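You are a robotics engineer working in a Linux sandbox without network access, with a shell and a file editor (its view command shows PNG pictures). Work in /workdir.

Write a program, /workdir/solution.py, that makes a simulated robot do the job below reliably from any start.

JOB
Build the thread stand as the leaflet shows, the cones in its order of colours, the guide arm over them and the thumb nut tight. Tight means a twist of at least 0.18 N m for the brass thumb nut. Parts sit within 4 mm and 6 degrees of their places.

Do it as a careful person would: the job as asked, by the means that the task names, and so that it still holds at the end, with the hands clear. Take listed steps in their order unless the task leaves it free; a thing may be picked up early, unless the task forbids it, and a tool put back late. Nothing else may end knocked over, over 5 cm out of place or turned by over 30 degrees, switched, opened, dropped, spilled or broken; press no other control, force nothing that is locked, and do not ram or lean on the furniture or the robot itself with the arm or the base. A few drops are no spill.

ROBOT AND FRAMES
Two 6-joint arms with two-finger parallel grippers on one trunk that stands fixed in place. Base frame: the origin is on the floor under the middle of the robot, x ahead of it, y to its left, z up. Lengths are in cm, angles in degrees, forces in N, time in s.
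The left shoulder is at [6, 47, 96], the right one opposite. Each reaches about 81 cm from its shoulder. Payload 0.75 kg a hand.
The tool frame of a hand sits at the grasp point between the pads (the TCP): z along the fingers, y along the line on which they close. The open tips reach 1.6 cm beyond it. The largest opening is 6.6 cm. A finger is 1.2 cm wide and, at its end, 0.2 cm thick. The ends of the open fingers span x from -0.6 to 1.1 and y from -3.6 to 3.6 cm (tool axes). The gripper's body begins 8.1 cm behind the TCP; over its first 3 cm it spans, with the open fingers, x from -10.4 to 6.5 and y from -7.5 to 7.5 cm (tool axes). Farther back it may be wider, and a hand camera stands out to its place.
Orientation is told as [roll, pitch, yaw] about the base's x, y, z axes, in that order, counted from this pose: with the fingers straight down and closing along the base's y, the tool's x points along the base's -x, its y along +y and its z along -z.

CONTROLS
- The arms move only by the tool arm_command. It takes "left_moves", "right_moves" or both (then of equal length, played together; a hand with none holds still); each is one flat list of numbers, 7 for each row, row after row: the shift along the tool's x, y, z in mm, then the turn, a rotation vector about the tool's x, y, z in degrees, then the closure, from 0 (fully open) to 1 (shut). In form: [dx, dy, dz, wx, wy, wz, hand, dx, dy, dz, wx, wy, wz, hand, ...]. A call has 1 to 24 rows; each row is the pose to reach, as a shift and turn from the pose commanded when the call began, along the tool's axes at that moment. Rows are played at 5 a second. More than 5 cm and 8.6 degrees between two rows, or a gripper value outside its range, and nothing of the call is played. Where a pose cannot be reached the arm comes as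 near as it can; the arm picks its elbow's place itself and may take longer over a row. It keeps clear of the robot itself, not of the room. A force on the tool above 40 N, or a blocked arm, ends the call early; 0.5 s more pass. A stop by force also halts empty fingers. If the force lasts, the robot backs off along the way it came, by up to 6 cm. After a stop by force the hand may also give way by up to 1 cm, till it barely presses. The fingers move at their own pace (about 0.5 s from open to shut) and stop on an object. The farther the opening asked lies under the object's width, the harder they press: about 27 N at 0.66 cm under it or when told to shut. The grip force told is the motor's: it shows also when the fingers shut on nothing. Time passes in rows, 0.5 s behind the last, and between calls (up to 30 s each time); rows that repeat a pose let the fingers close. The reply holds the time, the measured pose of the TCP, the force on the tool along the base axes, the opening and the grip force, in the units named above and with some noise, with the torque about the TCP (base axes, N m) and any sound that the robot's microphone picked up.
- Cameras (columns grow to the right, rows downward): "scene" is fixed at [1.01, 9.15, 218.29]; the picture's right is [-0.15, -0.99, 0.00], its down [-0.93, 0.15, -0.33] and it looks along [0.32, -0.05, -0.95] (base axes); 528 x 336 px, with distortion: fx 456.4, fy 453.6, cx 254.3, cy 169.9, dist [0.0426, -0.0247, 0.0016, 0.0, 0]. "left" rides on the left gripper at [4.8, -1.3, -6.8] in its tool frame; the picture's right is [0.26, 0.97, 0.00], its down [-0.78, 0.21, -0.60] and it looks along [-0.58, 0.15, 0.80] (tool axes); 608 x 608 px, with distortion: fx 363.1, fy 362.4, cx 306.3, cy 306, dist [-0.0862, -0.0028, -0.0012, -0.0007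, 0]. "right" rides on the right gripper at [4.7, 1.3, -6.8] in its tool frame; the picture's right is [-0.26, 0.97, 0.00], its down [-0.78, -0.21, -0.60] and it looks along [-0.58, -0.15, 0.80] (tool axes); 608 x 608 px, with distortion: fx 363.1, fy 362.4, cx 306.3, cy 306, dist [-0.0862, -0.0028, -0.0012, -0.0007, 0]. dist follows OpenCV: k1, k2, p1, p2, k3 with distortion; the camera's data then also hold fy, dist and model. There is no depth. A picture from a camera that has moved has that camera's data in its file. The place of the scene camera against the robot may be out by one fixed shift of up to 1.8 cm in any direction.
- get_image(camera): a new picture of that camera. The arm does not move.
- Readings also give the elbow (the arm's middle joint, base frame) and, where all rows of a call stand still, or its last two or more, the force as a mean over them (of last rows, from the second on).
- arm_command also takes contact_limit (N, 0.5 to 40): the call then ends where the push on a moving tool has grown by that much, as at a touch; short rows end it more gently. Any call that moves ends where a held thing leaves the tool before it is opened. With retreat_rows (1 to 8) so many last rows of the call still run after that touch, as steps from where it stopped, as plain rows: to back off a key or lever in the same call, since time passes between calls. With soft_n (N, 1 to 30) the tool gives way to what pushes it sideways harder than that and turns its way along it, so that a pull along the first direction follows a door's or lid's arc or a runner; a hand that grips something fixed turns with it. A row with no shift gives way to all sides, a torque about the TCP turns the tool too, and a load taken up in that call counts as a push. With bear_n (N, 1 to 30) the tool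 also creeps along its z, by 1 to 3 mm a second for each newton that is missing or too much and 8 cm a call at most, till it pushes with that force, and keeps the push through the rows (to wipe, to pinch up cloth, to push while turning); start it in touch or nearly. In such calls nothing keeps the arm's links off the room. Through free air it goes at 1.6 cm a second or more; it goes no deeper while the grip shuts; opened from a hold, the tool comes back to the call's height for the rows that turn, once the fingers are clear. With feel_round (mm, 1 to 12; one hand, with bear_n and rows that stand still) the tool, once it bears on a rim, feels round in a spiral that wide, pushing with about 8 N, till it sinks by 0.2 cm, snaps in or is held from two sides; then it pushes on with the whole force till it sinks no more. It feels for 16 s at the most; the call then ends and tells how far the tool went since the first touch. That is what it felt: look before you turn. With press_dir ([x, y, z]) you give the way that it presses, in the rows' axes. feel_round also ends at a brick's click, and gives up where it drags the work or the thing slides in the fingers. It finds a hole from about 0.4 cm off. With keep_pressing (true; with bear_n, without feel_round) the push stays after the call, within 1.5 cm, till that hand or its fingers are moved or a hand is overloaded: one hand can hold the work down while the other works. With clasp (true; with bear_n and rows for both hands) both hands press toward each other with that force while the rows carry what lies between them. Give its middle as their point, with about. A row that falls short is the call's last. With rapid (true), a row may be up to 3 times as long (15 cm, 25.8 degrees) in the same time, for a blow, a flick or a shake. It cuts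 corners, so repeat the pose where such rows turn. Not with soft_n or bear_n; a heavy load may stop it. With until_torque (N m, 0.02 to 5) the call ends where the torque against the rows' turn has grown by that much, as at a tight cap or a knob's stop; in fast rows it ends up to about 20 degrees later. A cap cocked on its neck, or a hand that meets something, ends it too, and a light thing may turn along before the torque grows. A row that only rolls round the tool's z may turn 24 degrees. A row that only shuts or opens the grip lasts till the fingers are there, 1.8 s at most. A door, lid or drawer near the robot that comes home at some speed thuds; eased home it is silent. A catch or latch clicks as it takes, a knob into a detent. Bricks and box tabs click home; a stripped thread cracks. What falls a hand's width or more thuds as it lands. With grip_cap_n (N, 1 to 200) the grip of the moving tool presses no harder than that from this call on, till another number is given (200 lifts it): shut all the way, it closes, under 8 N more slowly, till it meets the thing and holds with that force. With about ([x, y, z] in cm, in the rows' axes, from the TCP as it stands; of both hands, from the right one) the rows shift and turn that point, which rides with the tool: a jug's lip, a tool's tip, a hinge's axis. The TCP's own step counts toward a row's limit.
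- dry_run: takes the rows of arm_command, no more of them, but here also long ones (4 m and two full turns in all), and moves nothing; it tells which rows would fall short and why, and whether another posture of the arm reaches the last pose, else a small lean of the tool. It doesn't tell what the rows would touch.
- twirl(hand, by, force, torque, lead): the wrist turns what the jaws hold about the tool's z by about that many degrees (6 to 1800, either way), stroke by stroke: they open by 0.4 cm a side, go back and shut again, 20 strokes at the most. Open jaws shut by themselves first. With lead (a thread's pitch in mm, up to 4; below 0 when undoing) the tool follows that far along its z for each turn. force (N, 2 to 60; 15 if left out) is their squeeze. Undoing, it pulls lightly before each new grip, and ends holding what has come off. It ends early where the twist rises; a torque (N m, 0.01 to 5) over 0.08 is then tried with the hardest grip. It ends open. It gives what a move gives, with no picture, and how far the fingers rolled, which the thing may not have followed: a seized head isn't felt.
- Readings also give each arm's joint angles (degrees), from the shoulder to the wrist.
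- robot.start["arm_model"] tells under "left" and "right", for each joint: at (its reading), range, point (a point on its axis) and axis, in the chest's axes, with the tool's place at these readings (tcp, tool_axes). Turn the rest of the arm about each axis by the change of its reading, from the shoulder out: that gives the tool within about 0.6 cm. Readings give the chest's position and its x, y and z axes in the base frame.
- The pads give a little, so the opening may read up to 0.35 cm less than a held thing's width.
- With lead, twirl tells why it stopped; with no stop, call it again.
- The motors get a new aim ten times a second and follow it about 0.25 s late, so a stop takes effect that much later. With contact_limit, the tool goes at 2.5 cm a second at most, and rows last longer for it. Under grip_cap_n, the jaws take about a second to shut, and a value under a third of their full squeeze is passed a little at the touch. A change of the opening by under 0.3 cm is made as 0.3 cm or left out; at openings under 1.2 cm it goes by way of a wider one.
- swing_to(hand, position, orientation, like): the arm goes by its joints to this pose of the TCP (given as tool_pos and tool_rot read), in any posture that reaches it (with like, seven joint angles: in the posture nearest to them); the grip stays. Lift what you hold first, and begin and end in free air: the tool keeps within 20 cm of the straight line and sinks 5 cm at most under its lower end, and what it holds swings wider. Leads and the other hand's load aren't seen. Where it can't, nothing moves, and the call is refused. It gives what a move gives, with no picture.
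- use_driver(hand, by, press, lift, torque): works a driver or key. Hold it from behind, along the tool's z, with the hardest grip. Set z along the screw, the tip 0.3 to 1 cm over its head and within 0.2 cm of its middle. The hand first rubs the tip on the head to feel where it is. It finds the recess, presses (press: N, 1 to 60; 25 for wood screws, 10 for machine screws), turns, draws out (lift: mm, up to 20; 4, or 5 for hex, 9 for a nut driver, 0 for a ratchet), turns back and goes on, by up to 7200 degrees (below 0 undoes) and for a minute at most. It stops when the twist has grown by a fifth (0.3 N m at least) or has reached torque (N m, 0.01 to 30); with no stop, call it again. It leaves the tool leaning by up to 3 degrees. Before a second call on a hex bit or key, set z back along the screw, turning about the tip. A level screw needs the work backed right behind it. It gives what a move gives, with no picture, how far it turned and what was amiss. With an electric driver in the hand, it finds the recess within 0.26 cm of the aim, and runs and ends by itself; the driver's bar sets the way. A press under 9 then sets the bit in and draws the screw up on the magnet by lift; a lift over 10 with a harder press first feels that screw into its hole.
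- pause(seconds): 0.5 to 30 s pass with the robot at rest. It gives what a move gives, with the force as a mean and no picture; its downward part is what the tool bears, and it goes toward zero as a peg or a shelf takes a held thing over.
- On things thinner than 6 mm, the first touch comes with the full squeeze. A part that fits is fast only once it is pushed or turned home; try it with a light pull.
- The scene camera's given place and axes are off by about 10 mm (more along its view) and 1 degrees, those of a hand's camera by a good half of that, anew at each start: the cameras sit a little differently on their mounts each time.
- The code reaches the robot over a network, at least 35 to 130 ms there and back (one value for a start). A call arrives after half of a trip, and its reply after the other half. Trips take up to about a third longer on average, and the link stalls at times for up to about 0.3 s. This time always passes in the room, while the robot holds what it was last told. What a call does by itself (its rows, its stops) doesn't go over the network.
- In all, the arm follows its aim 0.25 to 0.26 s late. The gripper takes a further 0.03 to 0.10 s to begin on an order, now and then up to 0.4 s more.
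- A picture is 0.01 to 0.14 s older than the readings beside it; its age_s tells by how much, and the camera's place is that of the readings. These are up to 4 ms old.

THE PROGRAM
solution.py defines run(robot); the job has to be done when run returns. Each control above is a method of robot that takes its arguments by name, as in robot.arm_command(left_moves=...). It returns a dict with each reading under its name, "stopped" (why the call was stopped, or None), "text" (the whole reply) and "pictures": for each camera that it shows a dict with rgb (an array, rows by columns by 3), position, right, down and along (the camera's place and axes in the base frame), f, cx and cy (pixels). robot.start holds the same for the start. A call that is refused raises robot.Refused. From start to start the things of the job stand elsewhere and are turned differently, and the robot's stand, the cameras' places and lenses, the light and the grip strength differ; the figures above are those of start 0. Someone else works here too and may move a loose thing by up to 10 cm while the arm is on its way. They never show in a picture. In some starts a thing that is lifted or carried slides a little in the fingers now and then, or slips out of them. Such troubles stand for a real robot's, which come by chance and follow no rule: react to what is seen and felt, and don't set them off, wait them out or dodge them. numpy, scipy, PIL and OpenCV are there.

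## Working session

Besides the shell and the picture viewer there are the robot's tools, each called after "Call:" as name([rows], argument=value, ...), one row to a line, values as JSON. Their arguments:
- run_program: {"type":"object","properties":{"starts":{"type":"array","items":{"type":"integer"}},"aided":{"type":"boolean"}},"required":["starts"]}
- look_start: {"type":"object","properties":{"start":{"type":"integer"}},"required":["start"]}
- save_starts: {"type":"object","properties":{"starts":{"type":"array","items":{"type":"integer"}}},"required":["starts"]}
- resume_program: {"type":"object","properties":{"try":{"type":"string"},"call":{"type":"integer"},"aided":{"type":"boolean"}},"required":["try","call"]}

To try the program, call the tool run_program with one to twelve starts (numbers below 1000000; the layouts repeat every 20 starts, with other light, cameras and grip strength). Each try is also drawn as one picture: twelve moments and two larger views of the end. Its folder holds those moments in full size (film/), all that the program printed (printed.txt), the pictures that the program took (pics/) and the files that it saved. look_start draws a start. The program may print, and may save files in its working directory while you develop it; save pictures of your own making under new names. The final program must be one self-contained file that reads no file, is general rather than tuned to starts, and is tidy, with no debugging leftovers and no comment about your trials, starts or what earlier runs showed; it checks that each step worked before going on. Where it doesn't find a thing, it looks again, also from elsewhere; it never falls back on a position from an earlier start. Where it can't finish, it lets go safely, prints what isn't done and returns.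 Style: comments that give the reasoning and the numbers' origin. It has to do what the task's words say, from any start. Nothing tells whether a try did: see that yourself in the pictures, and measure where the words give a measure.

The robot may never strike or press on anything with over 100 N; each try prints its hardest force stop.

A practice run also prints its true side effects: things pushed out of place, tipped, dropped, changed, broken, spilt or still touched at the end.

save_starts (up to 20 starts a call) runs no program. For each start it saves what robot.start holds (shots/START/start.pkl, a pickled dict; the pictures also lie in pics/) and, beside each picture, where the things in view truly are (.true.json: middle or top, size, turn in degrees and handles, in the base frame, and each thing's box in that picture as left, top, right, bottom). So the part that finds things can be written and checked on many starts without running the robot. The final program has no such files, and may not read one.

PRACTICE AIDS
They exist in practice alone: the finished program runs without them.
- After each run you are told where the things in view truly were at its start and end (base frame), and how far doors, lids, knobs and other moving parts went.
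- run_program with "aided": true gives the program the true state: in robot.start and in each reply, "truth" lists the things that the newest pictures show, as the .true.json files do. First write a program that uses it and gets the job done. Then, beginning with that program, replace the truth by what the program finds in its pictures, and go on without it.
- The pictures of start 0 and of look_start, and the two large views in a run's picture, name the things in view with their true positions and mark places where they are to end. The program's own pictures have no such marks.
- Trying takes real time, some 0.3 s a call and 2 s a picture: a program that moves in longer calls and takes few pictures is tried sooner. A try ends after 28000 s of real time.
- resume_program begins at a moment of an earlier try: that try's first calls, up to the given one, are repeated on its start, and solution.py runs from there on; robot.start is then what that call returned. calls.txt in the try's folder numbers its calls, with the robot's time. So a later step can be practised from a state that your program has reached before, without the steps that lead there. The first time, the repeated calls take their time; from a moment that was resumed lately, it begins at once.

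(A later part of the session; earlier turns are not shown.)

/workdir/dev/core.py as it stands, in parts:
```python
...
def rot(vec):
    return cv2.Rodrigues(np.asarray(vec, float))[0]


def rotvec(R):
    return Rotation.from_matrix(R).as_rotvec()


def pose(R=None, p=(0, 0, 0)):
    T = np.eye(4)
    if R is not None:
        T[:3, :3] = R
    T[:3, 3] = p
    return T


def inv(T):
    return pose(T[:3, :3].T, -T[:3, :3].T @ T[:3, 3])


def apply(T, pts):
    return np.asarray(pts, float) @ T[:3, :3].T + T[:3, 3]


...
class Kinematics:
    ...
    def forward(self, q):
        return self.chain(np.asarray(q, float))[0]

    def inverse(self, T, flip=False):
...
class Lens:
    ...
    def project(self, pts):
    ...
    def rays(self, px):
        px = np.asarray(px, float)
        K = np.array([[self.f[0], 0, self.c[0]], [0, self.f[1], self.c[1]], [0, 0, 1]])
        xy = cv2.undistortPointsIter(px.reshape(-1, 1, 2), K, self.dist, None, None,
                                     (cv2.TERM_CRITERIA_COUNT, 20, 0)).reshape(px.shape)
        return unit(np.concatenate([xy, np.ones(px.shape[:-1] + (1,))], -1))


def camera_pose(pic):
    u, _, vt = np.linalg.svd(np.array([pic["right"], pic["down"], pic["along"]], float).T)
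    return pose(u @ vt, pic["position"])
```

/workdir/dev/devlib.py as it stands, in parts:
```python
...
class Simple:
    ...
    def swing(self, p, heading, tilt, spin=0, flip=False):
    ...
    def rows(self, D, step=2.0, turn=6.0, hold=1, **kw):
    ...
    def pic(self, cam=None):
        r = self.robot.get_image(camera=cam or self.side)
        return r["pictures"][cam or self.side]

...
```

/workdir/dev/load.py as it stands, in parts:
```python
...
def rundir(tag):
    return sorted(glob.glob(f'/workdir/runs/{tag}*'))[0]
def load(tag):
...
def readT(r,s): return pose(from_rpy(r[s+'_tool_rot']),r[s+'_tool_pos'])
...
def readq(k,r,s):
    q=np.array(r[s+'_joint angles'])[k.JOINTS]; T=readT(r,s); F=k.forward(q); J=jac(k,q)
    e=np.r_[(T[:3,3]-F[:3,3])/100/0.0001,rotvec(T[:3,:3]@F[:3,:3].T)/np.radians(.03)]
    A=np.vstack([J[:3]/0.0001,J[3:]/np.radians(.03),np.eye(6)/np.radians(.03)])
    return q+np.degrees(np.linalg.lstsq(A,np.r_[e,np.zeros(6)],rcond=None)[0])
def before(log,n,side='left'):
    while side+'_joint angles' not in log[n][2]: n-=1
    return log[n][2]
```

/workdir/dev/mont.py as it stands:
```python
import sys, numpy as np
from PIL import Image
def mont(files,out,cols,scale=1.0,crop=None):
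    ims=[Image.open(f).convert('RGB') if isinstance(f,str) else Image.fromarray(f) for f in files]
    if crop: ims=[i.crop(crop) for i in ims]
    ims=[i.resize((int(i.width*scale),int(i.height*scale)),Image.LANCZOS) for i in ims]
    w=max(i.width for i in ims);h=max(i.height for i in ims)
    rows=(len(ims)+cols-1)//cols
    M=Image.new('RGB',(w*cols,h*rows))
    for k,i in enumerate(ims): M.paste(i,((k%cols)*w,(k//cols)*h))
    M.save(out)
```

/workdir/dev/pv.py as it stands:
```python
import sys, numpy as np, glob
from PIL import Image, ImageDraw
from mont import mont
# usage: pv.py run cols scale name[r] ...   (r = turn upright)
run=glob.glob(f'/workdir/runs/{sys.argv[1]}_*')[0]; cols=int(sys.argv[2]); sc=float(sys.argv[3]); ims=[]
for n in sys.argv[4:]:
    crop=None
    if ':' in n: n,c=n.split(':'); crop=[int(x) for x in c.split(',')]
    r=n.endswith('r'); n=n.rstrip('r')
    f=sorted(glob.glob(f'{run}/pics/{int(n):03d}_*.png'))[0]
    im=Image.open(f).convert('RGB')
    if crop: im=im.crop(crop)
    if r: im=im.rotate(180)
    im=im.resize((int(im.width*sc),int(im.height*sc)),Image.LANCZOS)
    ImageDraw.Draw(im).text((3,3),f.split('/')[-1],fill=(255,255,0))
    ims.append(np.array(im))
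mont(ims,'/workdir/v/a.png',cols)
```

```bash
cd /workdir/dev && cat > e3.py <<'E'
def main(robot):
    L, A = Simple(robot, "left"), Simple(robot, "right")
    L.swing([22, 36, 104], -30, 10)
    A.swing([36, -12, 95], 45, 35)
    k = A.kin; data = []
    def line(T, tag, **kw):
        A.rows(inv(A.goal) @ T, **kw); A.goal = T; data.append(dict(tag=tag, cmd=T, n=len(robot.log) - 1))
    qa = k.inverse(A.goal); qb = qa + [3, 5, 3, 3, 3, 3]
    for i in range(8):
        line(k.forward(qb), "b", hold=2); line(k.forward(qa), "a", hold=2)
    for i in range(4):
        line(k.forward(qb), "b slow", hold=2, step=0.4); line(k.forward(qa), "a slow", hold=2, step=0.4)
    line(k.forward(qb), "b", hold=2)
    for i in range(1, 16):
        line(k.forward(qb + i * 0.1), "creep", hold=1)
    for i in range(4):
        A.r = robot.pause(seconds=3); data.append(dict(tag="pause", cmd=A.goal, n=len(robot.log) - 1))
    pickle.dump(data, open("data.pkl", "wb"))
    # close views
    for p, h, t, s in [([40,-26,86],10,35,0), ([41,-22,86],-25,40,0), ([42,-36,86],35,45,0), ([43,-34,97],10,45,0), ([45,-37,98],40,40,0), ([44,-31,101],-10,15,0), ([33,-24,83],30,10,0), ([33,-22,82],-30,25,0), ([33,-14,81],60,25,0)]:
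        if A.swing(p, h, t, s): A.pic()
    A.swing([28, -22, 105], 30, 10)
    for p, h, t, s in [([30,17,88],-30,0,0), ([29,23,80],-45,30,0), ([28,12,80],-60,20,0), ([28,12,90],-60,20,0), ([36,33,92],-20,20,0), ([47,34,90],-20,20,0), ([40,24,90],-30,0,0)]:
        if L.swing(p, h, t, s): L.pic()
    # the right gripper as the left camera sees it
    L.swing([25, 22, 104], -60, 45)
    A.swing([38, -3, 102], 0, 0); L.pic()
    A.swing([38, -3, 102], 80, 0); L.pic()
    A.swing([36, -3, 100], 40, 45); L.pic()
    print(" " * 2500)
E
cat core.py devlib.py e3.py > ../solution.py
```

```text
(no output)
```

Call:
run_program(starts=[9], aided=true)

```text
start 9: the program ran to its end; ended at 149 s after 86 calls; force stops 0; side effects: none; picture: runs/005_start9/film.png
truly, at the start (base frame, cm): spindle middle [50.0, -20.0, 79.3], turned -90.0 degrees; cone dish middle [32.4, 20.4, 74.8], turned -57.0 degrees; tapered sleeve middle [36.9, 10.9, 75.6], turned 67.0 degrees; overlock cone middle [42.1, 30.5, 79.0], turned -79.0 degrees; spindle middle [50.0, -24.5, 79.3], turned -90.0 degrees; cone dish middle [42.2, 21.3, 74.8], turned -19.0 degrees; tapered sleeve middle [32.1, -2.9, 75.6], turned -77.0 degrees; overlock cone middle [52.7, 32.5, 79.0], turned 60.0 degrees; spindle middle [50.0, -29.0, 79.3], turned -90.0 degrees; cone dish middle [50.9, 20.5, 74.8], turned -90.0 degrees; tapered sleeve middle [36.0, -10.1, 75.6], turned 17.0 degrees; overlock cone middle [30.5, 31.8, 79.0], turned -91.0 degrees; square mast middle [50.0, -34.5, 85.6], turned -90.0 degrees; thread guide arm middle [38.2, -25.5, 74.9], turned 84.0 degrees; brass thumb nut middle [29.6, 8.5, 74.7], turned -142.0 degrees; thread stand leaflet middle [64.7, 4.0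, 87.3], turned -90.0 degrees
truly, at the end (base frame, cm): spindle middle [50.0, -20.0, 79.3], turned -90.0 degrees; cone dish middle [32.4, 20.4, 74.8], turned -57.0 degrees; tapered sleeve middle [36.9, 10.9, 75.6], turned 67.0 degrees; overlock cone middle [42.1, 30.5, 79.0], turned -79.0 degrees; spindle middle [50.0, -24.5, 79.3], turned -90.0 degrees; cone dish middle [42.2, 21.3, 74.8], turned -19.0 degrees; tapered sleeve middle [32.1, -2.9, 75.6], turned -77.0 degrees; overlock cone middle [52.7, 32.5, 79.0], turned 60.0 degrees; spindle middle [50.0, -29.0, 79.3], turned -90.0 degrees; cone dish middle [50.9, 20.5, 74.8], turned -90.0 degrees; tapered sleeve middle [36.0, -10.1, 75.6], turned 17.0 degrees; overlock cone middle [30.5, 31.8, 79.0], turned -91.0 degrees; square mast middle [50.0, -34.5, 85.6], turned -90.0 degrees; thread guide arm middle [38.2, -25.5, 74.9], turned 84.0 degrees; brass thumb nut middle [29.6, 8.5, 74.7], turned -142.0 degrees; thread stand leaflet middle [64.7, 4.0, 87.3], turned -90.0 degrees
truly, parts that move: light switch rocker turns from -7 (shut) to 7 (open) degrees: 7 at the start, 7 to 7 on the way, 7 at the end
```

```bash
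cd /workdir/dev; cat > t2.py <<'E'
from load import *
tag='005_start9'
log=load(tag); data=pickle.load(open(rundir(tag)+'/data.pkl','rb'))
side='right';k=Kinematics(log[0][2],side)
for t in ['a','b','a slow','b slow','creep','pause']:
  for d in [d for d in data if d['tag']==t]:
    r=log[d['n']][2]; q=readq(k,r,side); qc=k.inverse(d['cmd'])
    print(d['tag'],'e',qc-q, np.array(r['right_tool_pos'])-d['cmd'][:3,3])
E
python t2.py; ls ../runs/005*/pics | grep png | tr '\n' ' '
```

```text
a e [-0.32 -2.16 -0.32  0.2  -0.67 -0.59] [-0.43 -0.23 -2.07]
a e [-0.22 -2.29 -0.59 -0.07 -0.32 -0.57] [-0.46 -0.3  -2.29]
a e [-0.08 -2.15 -0.04 -0.47 -0.99  0.22] [-0.33 -0.26 -1.96]
a e [-0.17 -1.99 -0.62 -0.07 -0.08 -0.08] [-0.38 -0.26 -2.03]
a e [-0.16 -2.29 -0.42  0.35 -0.56 -0.46] [-0.33 -0.35 -2.23]
a e [-0.19 -2.25 -0.51  0.11 -0.58 -0.4 ] [-0.42 -0.35 -2.25]
a e [-0.26 -2.06 -0.91  0.13 -0.07 -0.49] [-0.51 -0.36 -2.26]
a e [-0.01 -2.1  -0.84 -0.46 -0.07  0.31] [-0.41 -0.41 -2.27]
b e [ 0.04 -0.07 -0.01 -0.05  0.11  0.14] [ 0.03 -0.01 -0.05]
b e [ 0.22  0.09 -0.21  0.13  0.29  0.01] [ 0.12 -0.15 -0.02]
b e [ 0.24 -0.17  0.1   0.11  0.03  0.5 ] [ 0.19 -0.09 -0.07]
b e [ 0.16 -0.11  0.31 -0.06 -0.21  0.21] [ 0.15 -0.    0.05]
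b e [ 0.21 -0.05 -0.06  0.03 -0.01  0.14] [ 0.1  -0.16 -0.07]
b e [ 0.34 -0.15  0.09 -0.39  0.1   0.68] [ 0.18 -0.07 -0.05]
b e [ 0.05  0.14 -0.45  0.24  0.39 -0.18] [-0.03 -0.17 -0.09]
b e [ 0.24 -0.17  0.04  0.01 -0.09  0.11] [ 0.13 -0.15 -0.12]
b e [ 0.31 -0.08  0.07  0.04  0.    0.52] [ 0.21 -0.13 -0.03]
a slow e [-0.19 -2.25 -0.37 -0.26 -0.7  -0.18] [-0.45 -0.3  -2.19]
a slow e [-0.06 -2.1  -0.66 -0.37 -0.51  0.21] [-0.44 -0.42 -2.22]
a slow e [-0.2  -2.06 -0.67 -0.2  -0.49 -0.3 ] [-0.51 -0.37 -2.19]
a slow e [-0.16 -2.08 -0.84 -0.25 -0.28  0.24] [-0.51 -0.4  -2.28]
b slow e [ 0.02 -0.08 -0.    0.43 -0.08 -0.27] [ 0.06 -0.09 -0.07]
b slow e [-0.06 -0.06 -0.07  0.2   0.21 -0.49] [-0.01 -0.   -0.06]
b slow e [ 0.07 -0.19 -0.26  0.19  0.01 -0.1 ] [-0.05 -0.21 -0.29]
b slow e [ 0.32  0.12 -0.24 -0.28  0.22  0.62] [ 0.1  -0.18 -0.03]
creep e [ 0.27 -0.11 -0.04  0.03  0.13  0.11] [ 0.16 -0.14 -0.11]
creep e [ 0.15 -0.01 -0.26  0.12  0.24 -0.19] [ 0.05 -0.16 -0.13]
creep e [ 0.09  0.02 -0.26  0.43  0.21 -0.46] [ 0.05 -0.17 -0.11]
creep e [ 0.17 -0.1  -0.21 -0.27  0.12  0.02] [ 0.   -0.14 -0.18]
creep e [ 0.28  0.   -0.24 -0.17  0.22  0.12] [ 0.09 -0.19 -0.12]
creep e [ 0.2  -0.15 -0.22 -0.19  0.29  0.41] [ 0.04 -0.13 -0.2 ]
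creep e [ 0.19 -0.11 -0.14 -0.05  0.23  0.24] [ 0.07 -0.11 -0.15]
creep e [ 0.16 -0.18 -0.07  0.11  0.27  0.1 ] [ 0.11 -0.08 -0.14]
creep e [ 0.17 -0.26  0.06 -0.27  0.13  0.21] [ 0.08 -0.04 -0.15]
creep e [ 0.13 -0.18 -0.03  0.02  0.23  0.  ] [ 0.09 -0.05 -0.13]
creep e [ 0.06 -0.07 -0.09  0.22  0.29 -0.18] [ 0.08 -0.06 -0.07]
creep e [ 0.13 -0.09 -0.03 -0.37  0.23  0.2 ] [ 0.03  0.01 -0.08]
creep e [ 0.23 -0.19  0.02  0.02  0.    0.1 ] [ 0.11 -0.13 -0.14]
creep e [ 0.21 -0.13 -0.08  0.26  0.12 -0.07] [ 0.13 -0.15 -0.14]
creep e [ 0.21 -0.09 -0.02 -0.3   0.1   0.4 ] [ 0.08 -0.06 -0.07]
pause e [ 0.22 -0.18 -0.11 -0.31  0.13  0.4 ] [ 0.04 -0.12 -0.18]
pause e [ 0.23 -0.24 -0.18 -0.36  0.08  0.42] [-0.   -0.18 -0.27]
pause e [ 0.23 -0.29 -0.23 -0.36  0.09  0.42] [-0.02 -0.21 -0.32]
pause e [ 0.22 -0.3  -0.24 -0.37  0.04  0.42] [-0.04 -0.23 -0.35]
000_left.png 000_right.png 000_scene.png 063_right.png 065_right.png 068_right.png 070_right.png 073_right.png 075_right.png 077_right.png 079_right.png 082_right.png 085_left.png 088_left.png 090_left.png 092_left.png 094_left.png 097_left.png 099_left.png 102_left.png 105_left.png 107_left.png 
```

```bash
cd /workdir/dev; python pv.py 005 3 1 63r 65r 68r 70r 73r 77r; cp ../v/a.png ../v/b.png; python pv.py 005 3 1 88r 90r 94r 102r 105r 107r
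```

```text
(no output)
```

View /workdir/v/b.png

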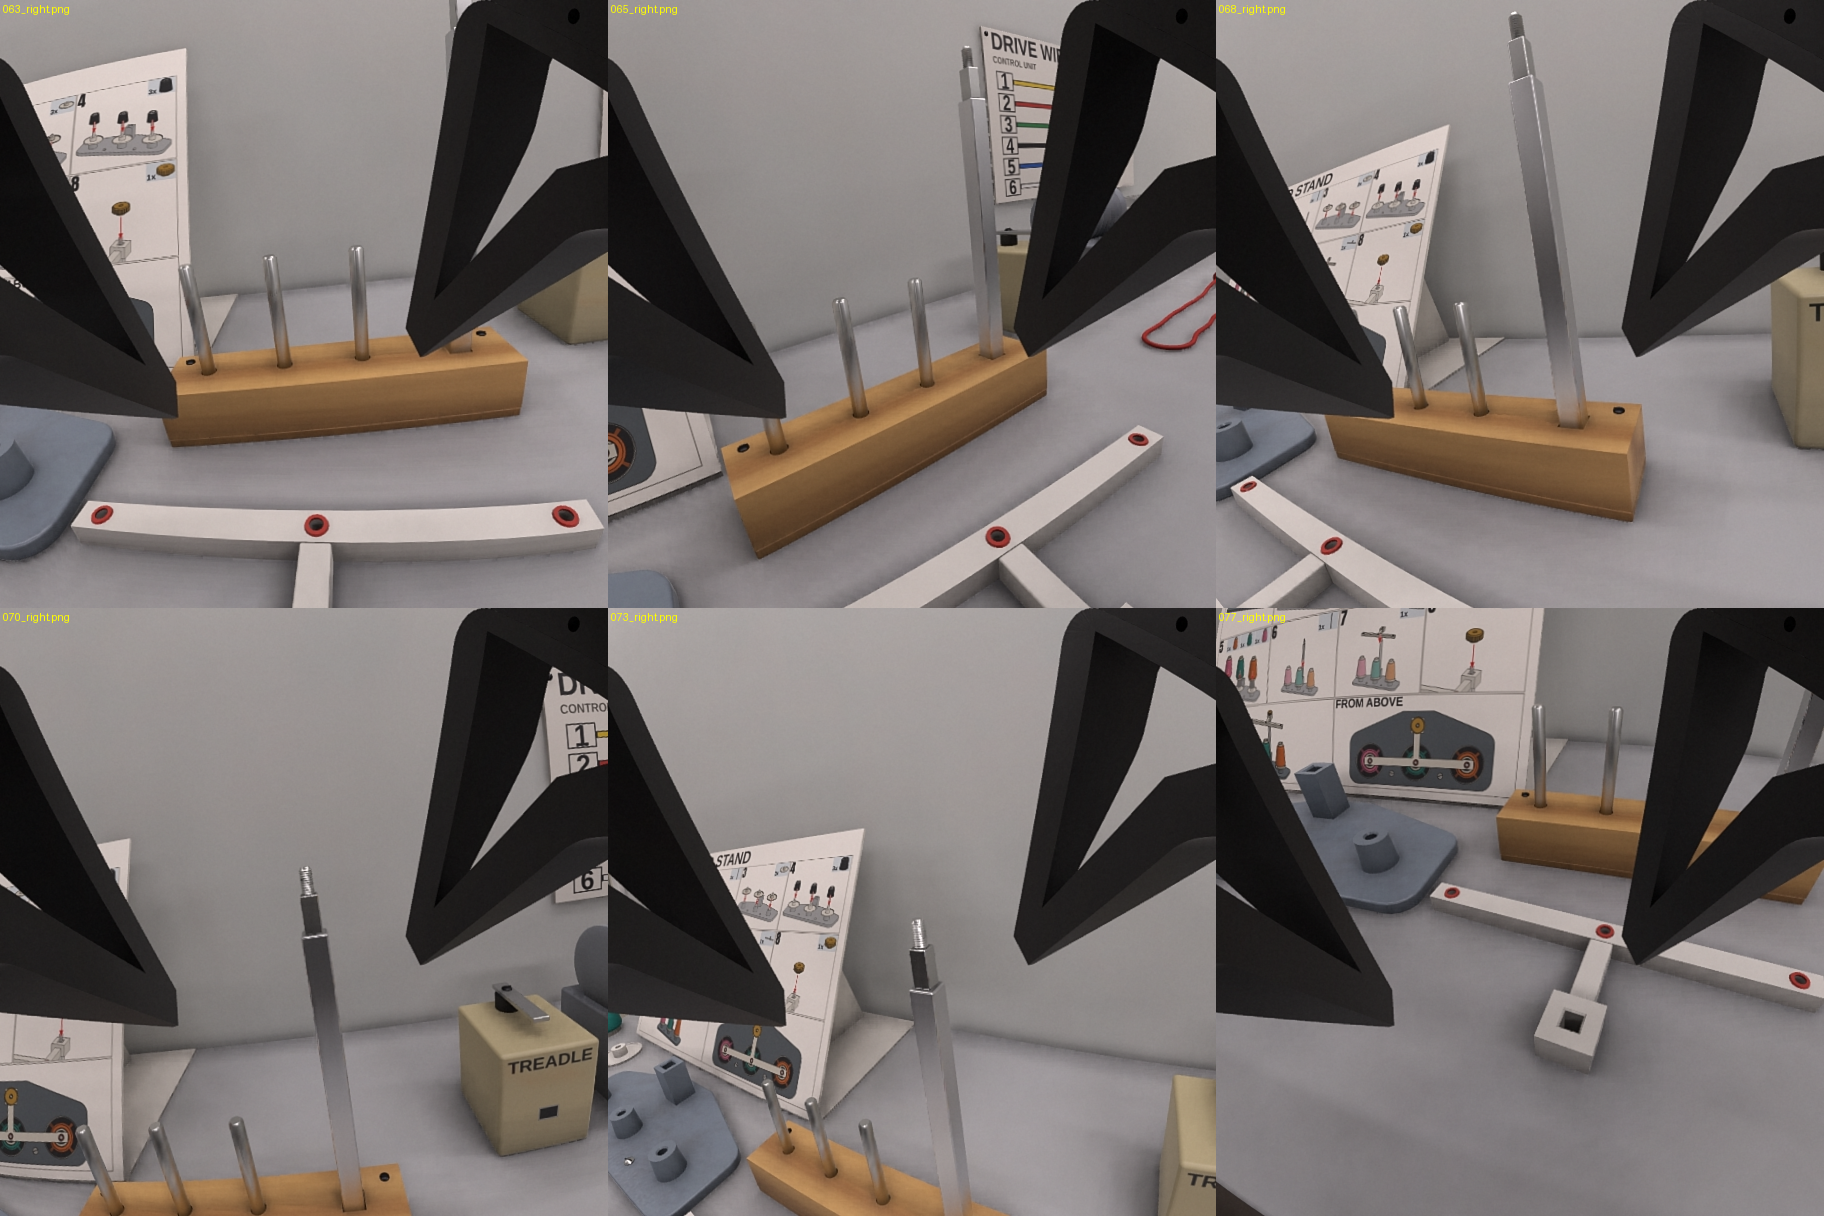

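View /workdir/v/a.png

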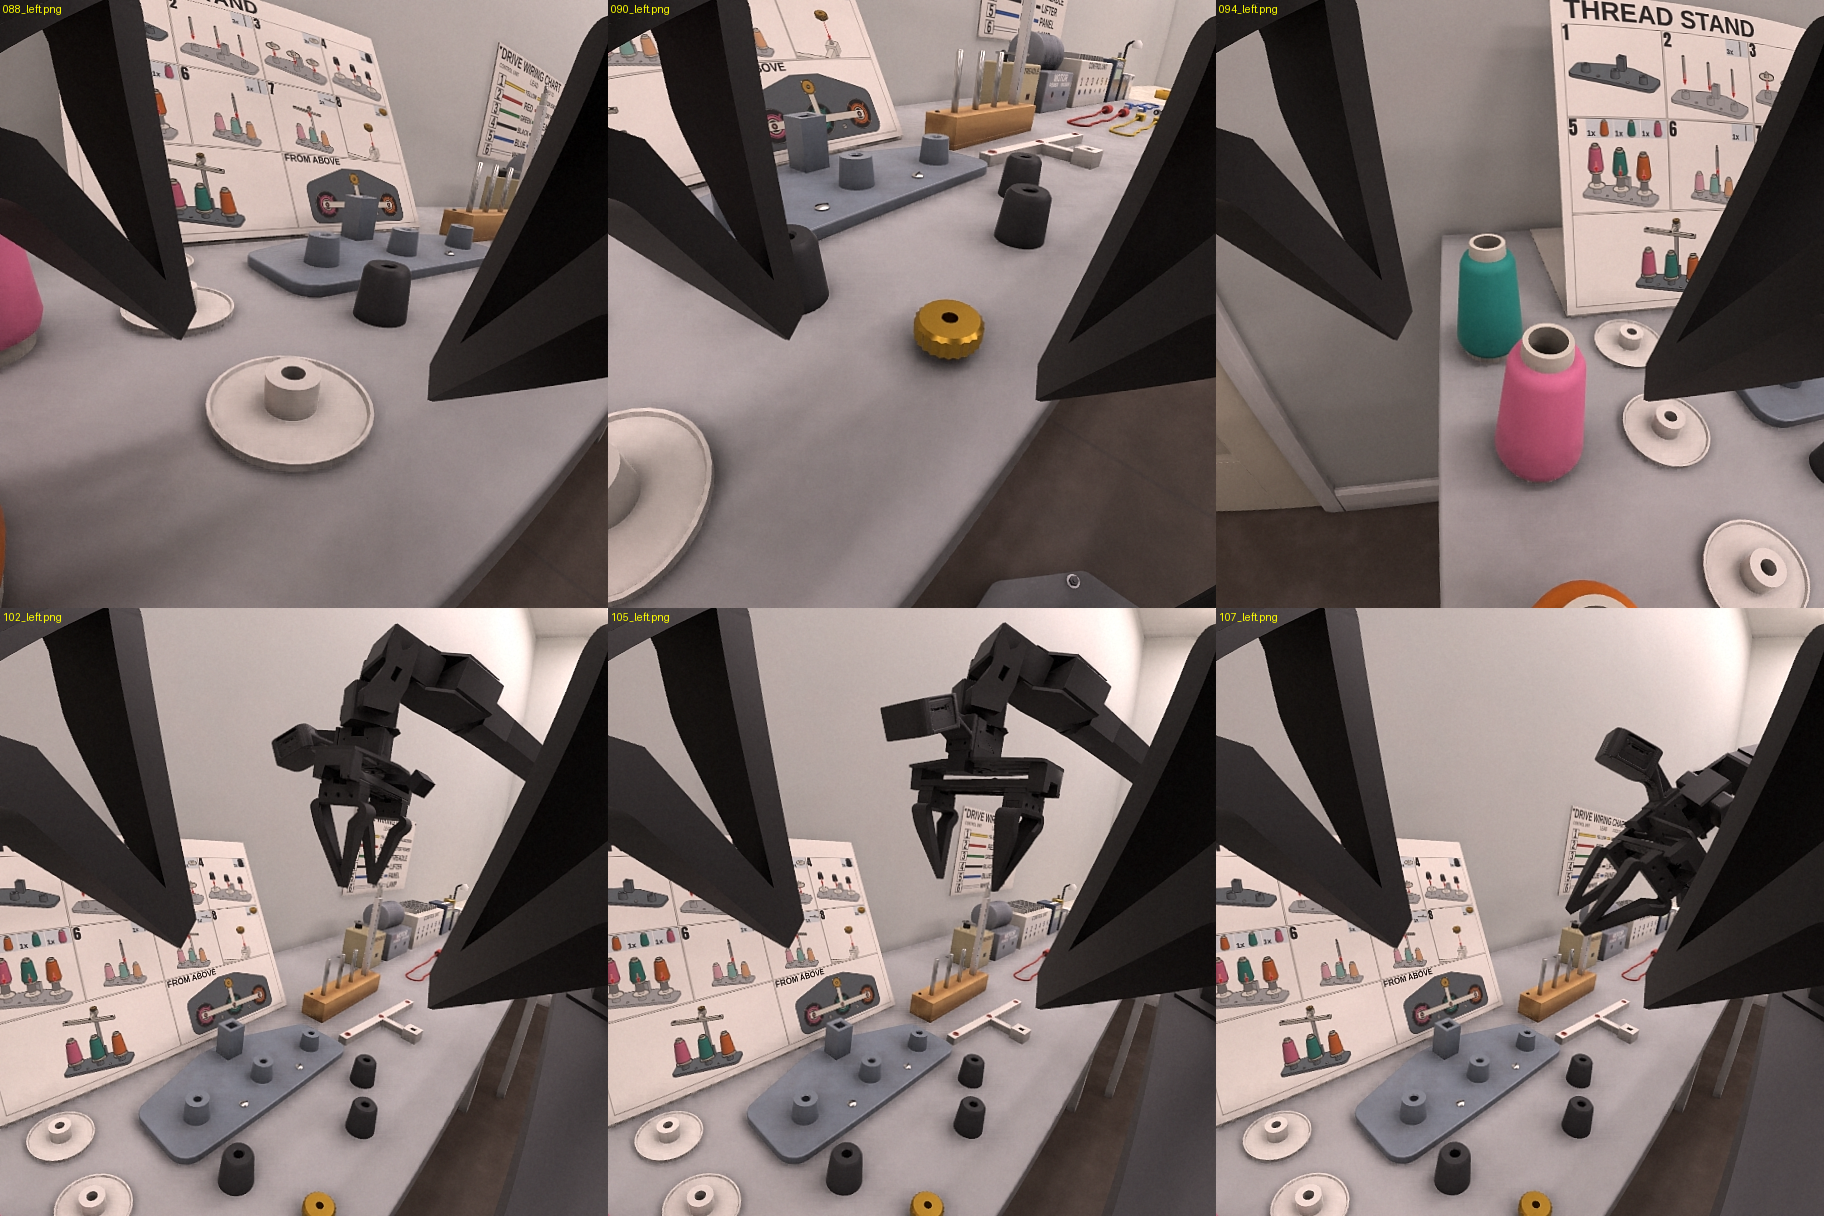

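```bash
cd /workdir/dev; cat > t4.py <<'E'
from load import *
log=load('003_start9'); pics={int(os.path.basename(p['file'])[:3]):p for l in log[1:] for p in (l[2].get('pictures') or {}).values()}
log=load('005_start9'); pics5={int(os.path.basename(p['file'])[:3]):p for l in log[1:] for p in (l[2].get('pictures') or {}).values()}
def pnp(p,P,px):
    L=Lens(p); r=L.rays(np.array(px,float)); xy=r[:,:2]/r[:,2:]
    T0=inv(camera_pose(p)); rv=rotvec(T0[:3,:3]).reshape(3,1); tv=T0[:3,3].reshape(3,1).copy()
    ok,rv,tv=cv2.solvePnP(np.array(P,float),xy,np.eye(3),None,rv,tv,True)
    T=inv(pose(rot(rv),tv.ravel())); print('res',L.project(apply(inv(T),P))-px, 'err',T[:3,3]-p['position'],np.degrees(rotvec(T[:3,:3]@camera_pose(p)[:3,:3].T)))
    return T
def onplane(p,T,px,z):
    r=Lens(p).rays(np.array(px,float))@T[:3,:3].T
    return T[:3,3]+r*((z-T[2,3])/r[...,2])[...,None]
p=pics[31]
T=pnp(p,[[42.2,21.3,75.6],[32.4,20.4,75.6],[36.9,10.9,77.2],[29.6,8.5,75.4],[36,-10.1,77.2]],[[144,49],[31,137],[115,200],[53,307],[283,581]])
for z in (76.6,77,77.4): print(onplane(p,T,[[244,144],[336,300],[444,486]],z))
print(onplane(p,T,[[263,248],[352,406]],75))
o=np.array([[790,780],[1000,1150],[1035,1177],[1150,1125],[1162,1085],[800,735],[880,690],[910,690],[1035,795]])-608
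print(onplane(p,T,o,74.8))
print(onplane(p,T,[[310,300],[362,300],[324,300],[348,300]],77))
E
python t4.py; python pv.py 005 4 3 70:260,290,350,370r 88:220,120,420,270r 90:220,230,320,320r 94:220,110,340,300r; cp ../v/a.png ../v/b.png;  python pv.py 003 3 3 29:340,0,460,100 16:140,30,260,150r 11:80,50,200,200r
```

```text
res [[ 0.48 -0.72]
 [ 0.12  0.78]
 [ 0.27 -0.25]
 [-0.73  0.58]
 [-0.09 -0.25]] err [-0.61 -0.77  0.8 ] [-0.37 -3.73  1.02]
[[44.53 10.   76.6 ]
 [44.51  0.03 76.6 ]
 [44.49 -9.85 76.6 ]]
[[44.52  9.71 77.  ]
 [44.49 -0.03 77.  ]
 [44.48 -9.69 77.  ]]
[[44.51  9.42 77.4 ]
 [44.48 -0.09 77.4 ]
 [44.47 -9.52 77.4 ]]
[[42.54  4.87 75.  ]
 [42.53 -4.88 75.  ]]
[[ 40.48  11.92  74.8 ]
 [ 40.88 -11.83  74.8 ]
 [ 41.75 -13.86  74.8 ]
 [ 48.02 -14.41  74.8 ]
 [ 49.53 -12.97  74.8 ]
 [ 42.36  14.35  74.8 ]
 [ 48.06  14.15  74.8 ]
 [ 49.59  13.03  74.8 ]
 [ 52.03   3.21  74.8 ]]
[[43.43  0.6  77.  ]
 [45.55 -0.65 77.  ]
 [44.    0.26 77.  ]
 [44.98 -0.32 77.  ]]Traceback (most recent call last):
  File "/workdir/dev/pv.py", line 8, in <module>
    if ':' in n: n,c=n.split(':'); crop=[int(x) for x in c.split(',')]
                                         ~~~^^^
ValueError: invalid literal for int() with base 10: '370r'
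Traceback (most recent call last):
  File "/workdir/dev/pv.py", line 8, in <module>
    if ':' in n: n,c=n.split(':'); crop=[int(x) for x in c.split(',')]
                                         ~~~^^^
ValueError: invalid literal for int() with base 10: '150r'
```

View /workdir/v/b.png

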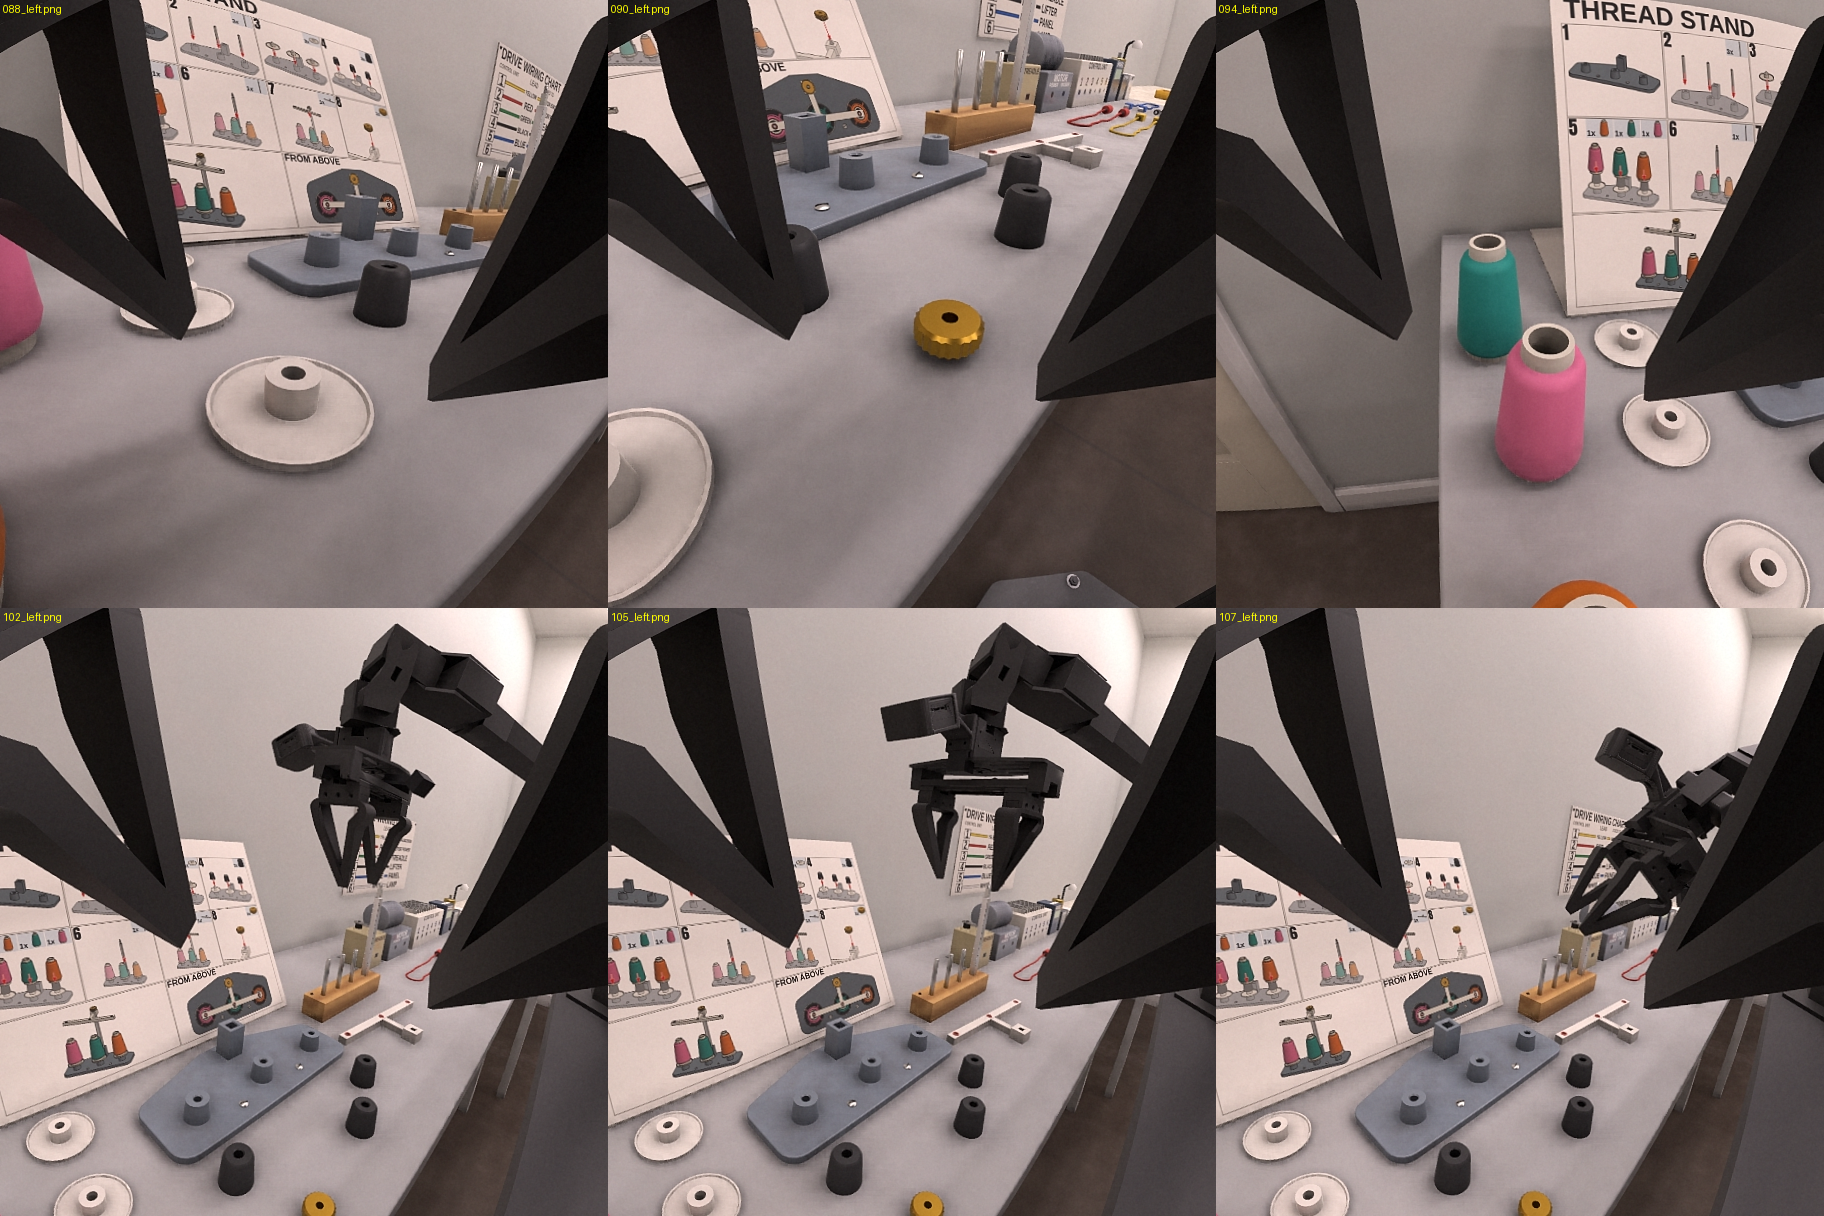

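```bash
cd /workdir/dev; cat > pv.py <<'E'
import sys, numpy as np, glob, os
from PIL import Image, ImageDraw
from mont import mont
# usage: pv.py run cols scale name[r][:crop] ...   (r = turn upright first; g = brighten)
if os.path.exists('/workdir/v/a.png'): os.remove('/workdir/v/a.png')
run=sorted(glob.glob(f'/workdir/runs/{sys.argv[1]}*'))[0]; cols=int(sys.argv[2]); sc=float(sys.argv[3]); ims=[]
for n in sys.argv[4:]:
    crop=None
    if ':' in n: n,c=n.split(':'); crop=[int(x) for x in c.split(',')]
    r='r' in n; g='g' in n; n=n.rstrip('rg')
    f=sorted(glob.glob(f'{run}/pics/{int(n):03d}_*.png'))[0]
    im=Image.open(f).convert('RGB')
    if g: im=im.point(lambda v:255*(v/255)**.5)
    if r: im=im.rotate(180)
    if crop: im=im.crop(crop)
    im=im.resize((int(im.width*sc),int(im.height*sc)),Image.LANCZOS)
    ImageDraw.Draw(im).text((3,3),f.split('/')[-1],fill=(255,255,0))
    ims.append(np.array(im))
mont(ims,'/workdir/v/a.png',cols)
E
python pv.py 005 4 3 70r:260,240,360,370 88r:195,340,345,480 90r:290,270,400,380 94r:270,310,390,500; cp ../v/a.png ../v/b.png; ls ../runs/004_start9/pics | grep left.png | tail -6; python - <<'E'
from load import *
log=load('004_start9')
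for i,l in enumerate(log):
    if l[0]=='get_image':
        for c,p in l[2]['pictures'].items():
            w=before(log,i)[c+'_width']
            if w<6.5: print(p['file'],w)
E
```

```text
112_left.png
123_left.png
125_left.png
127_left.png
130_left.png
132_left.png
/workdir/runs/004_start9/pics/125_left.png 4.6
/workdir/runs/004_start9/pics/127_left.png 2.6
/workdir/runs/004_start9/pics/130_left.png 0.0
/workdir/runs/004_start9/pics/243_right.png 4.6
/workdir/runs/004_start9/pics/245_right.png 2.6
/workdir/runs/004_start9/pics/248_right.png 0.0
```

View /workdir/v/b.png

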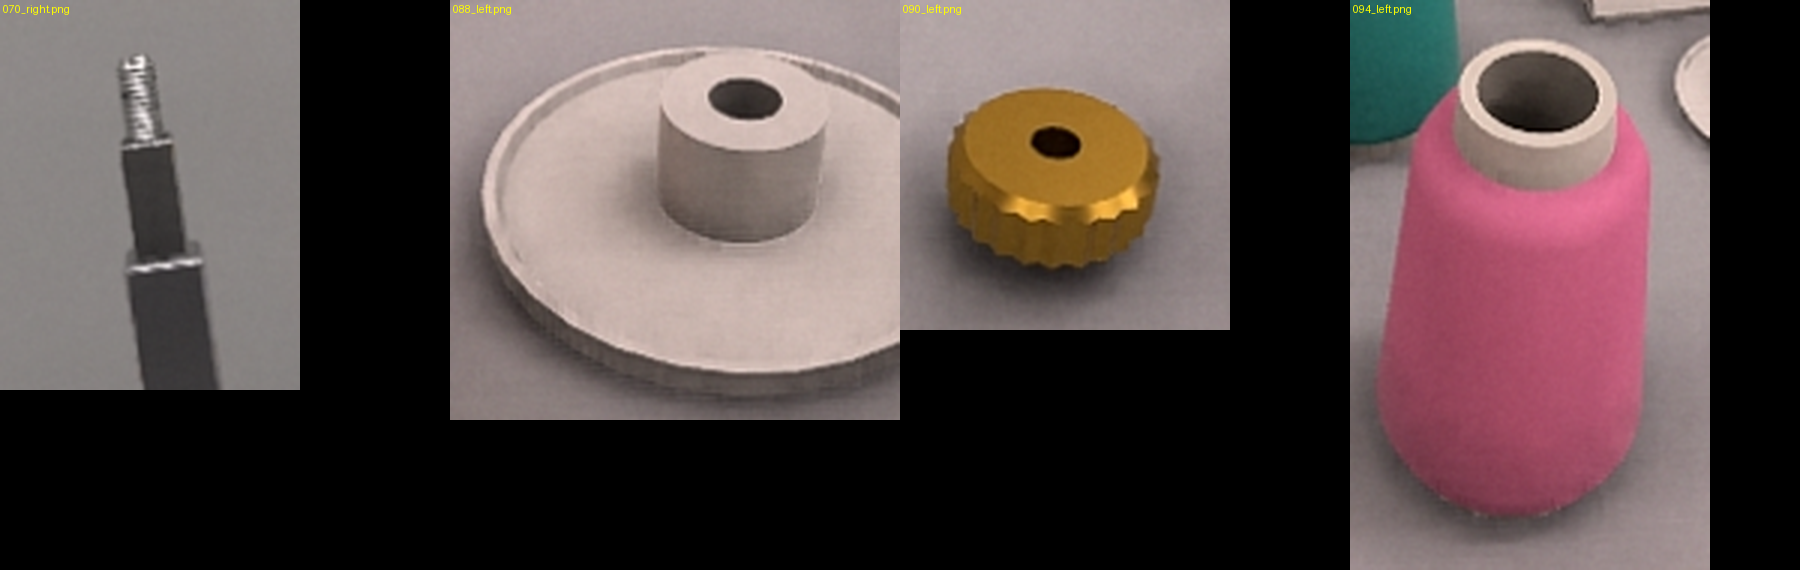

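```bash
cd /workdir/dev; python pv.py 004_start9 3 1 123g 127g 130g 241g 245g 248g; ls ../runs/004_start9/pics | grep right.png | tail -6
```

```text
231_right.png
241_right.png
243_right.png
245_right.png
248_right.png
250_right.png
```

View /workdir/v/a.png

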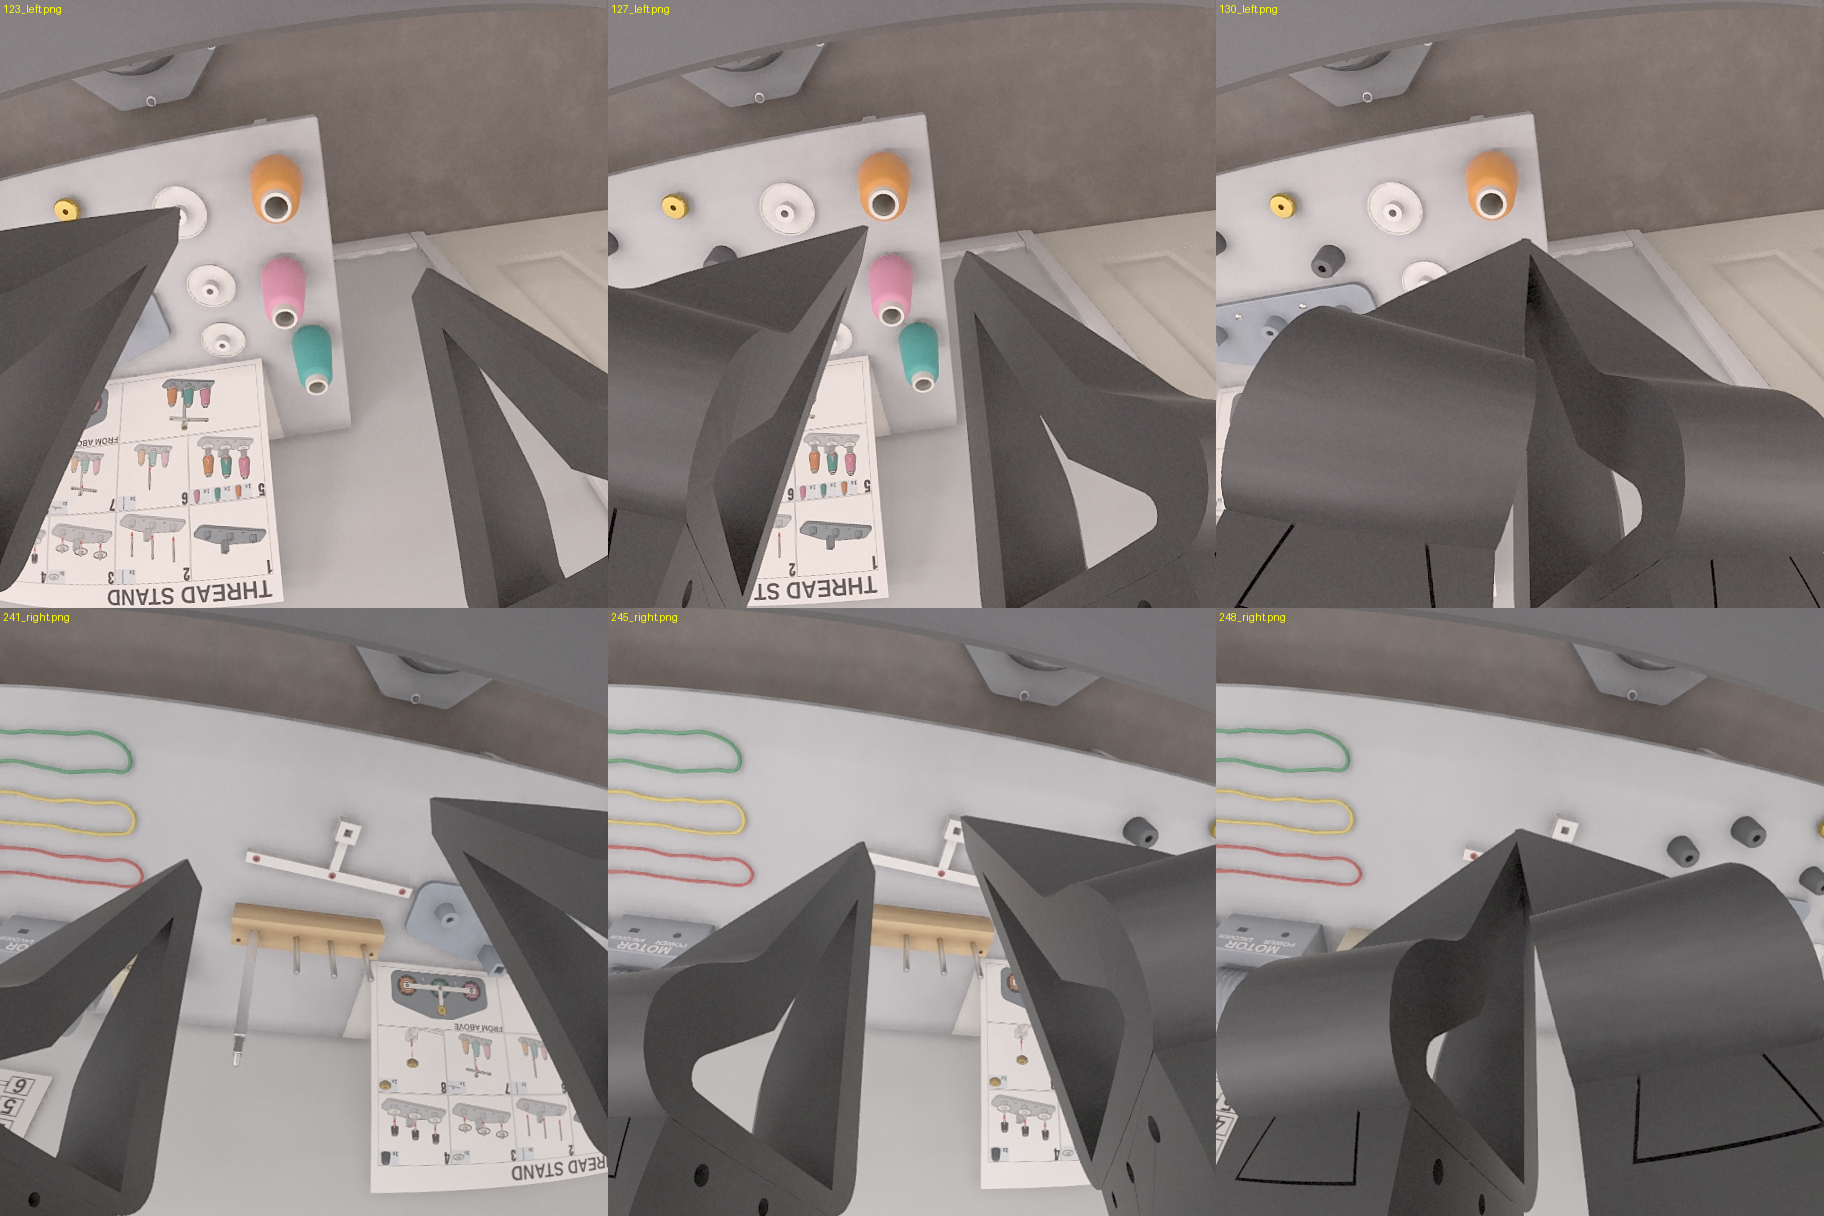

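```bash
cd /workdir/dev; cat >> load.py <<'E'
def allpics(tag):
    log=load(tag); out={}
    for i,l in enumerate(log):
        for c,p in (l[2].get('pictures') or {}).items():
            if 'file' not in p: continue
            p['side']=c; p['reading']=before(log,i); p['truth']=l[2].get('truth'); p['n']=i; p['start']=log[0][2]
            k=int(os.path.basename(p['file'])[:3]); out[k if i else '0'+c]=p
    return out
E
cat > t5.py <<'E'
from load import *
P=allpics('004_start9')
def tri(obs,sg):
    A=[];b=[]
    for n,px in obs.items():
        p=P[n]; s=p['side']; C=inv(readT(p['reading'],s))@camera_pose(p); w=p['reading'][s+'_width']
        d=C[:3,:3]@Lens(p).rays(np.array(px,float)); o=C[:3,3]-[0,sg*w/2,0]
        M=np.eye(3)-np.outer(d,d); A.append(M); b.append(M@o)
    x,res=np.linalg.lstsq(np.vstack(A),np.hstack(b),rcond=None)[:2]; return x,np.sqrt(res)
print('L A+',tri({123:(429,268),127:(358,252),130:(311,240)},1))
print('L B+',tri({123:(412,296),127:(347,283)},1))
print('L apex+',tri({123:(443,327),127:(366,311),130:(314,298)},1))
print('L A-',tri({123:(180,207),127:(259,226),130:(311,240)},-1))
print('L apex-',tri({123:(147,265),127:(243,283)},-1))
print('L knee+',tri({127:(500,383),130:(385,372)},1))
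print('L bulge+',tri({127:(598,480),130:(468,470)},1))
print('L base+',tri({127:(585,552),130:(455,548)},1))
print('L outer knee+',tri({127:(560,390),130:(495,382)},1))
print('L knee-',tri({127:(182,333),130:(314,360)},-1))
print('L base-',tri({127:(78,522),130:(280,549)},-1))
print('L outer knee-',tri({127:(15,290),130:(140,312)},-1))
print('R A-',tri({241:(187,252),245:(255,234),248:(303,221)},-1))
print('R B-',tri({241:(202,281),245:(267,265)},-1))
print('R apex-',tri({241:(173,308),245:(250,291)},-1))
print('R window far-',tri({241:(121,583),245:(226,580),248:(307,575)},-1))
print('R hole-',tri({241:(34,591),245:(155,600),248:(266,596)},-1))
print('R A+',tri({241:(431,190),245:(353,208),248:(303,221)},1))
print('R base-',tri({245:(58,507),248:(193,500)},-1))
print('R knee-',tri({245:(133,353),248:(250,328)},-1))
E
python t5.py
```

```text
L A+ (array([ 0.7 , -0.13,  1.53]), array([0.02]))
L B+ (array([-0.44, -0.03,  1.82]), array([0.02]))
L apex+ (array([ 0.05,  0.1 , -0.11]), array([0.02]))
L A- (array([ 0.78, -0.15,  1.43]), array([0.05]))
L apex- (array([ 0.34, -0.21, -0.55]), array([0.06]))
L knee+ (array([ 2.47,  0.06, -4.49]), array([0.08]))
L bulge+ (array([ 2.66,  0.42, -5.6 ]), array([0.01]))
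L base+ (array([ 2.22,  0.45, -5.99]), array([0.02]))
L outer knee+ (array([ 1.45,  2.54, -3.25]), array([0.05]))
L knee- (array([ 2.22, -0.56, -4.3 ]), array([0.02]))
L base- (array([ 2.06, -0.78, -6.01]), array([0.]))
L outer knee- (array([ 2.07, -2.38, -3.99]), array([0.02]))
R A- (array([1.03, 0.33, 2.2 ]), array([0.05]))
R B- (array([-0.05,  0.27,  2.34]), array([0.02]))
R apex- (array([0.4 , 0.17, 0.43]), array([0.]))
R window far- (array([-1.48, -0.25, -4.97]), array([0.03]))
R hole- (array([ 0.29, -0.25, -5.66]), array([0.05]))
R A+ (array([1.14, 0.37, 2.03]), array([0.03]))
R base- (array([ 2.3 , -0.14, -5.45]), array([0.]))
R knee- (array([ 2.71,  0.3 , -4.02]), array([0.01]))
```

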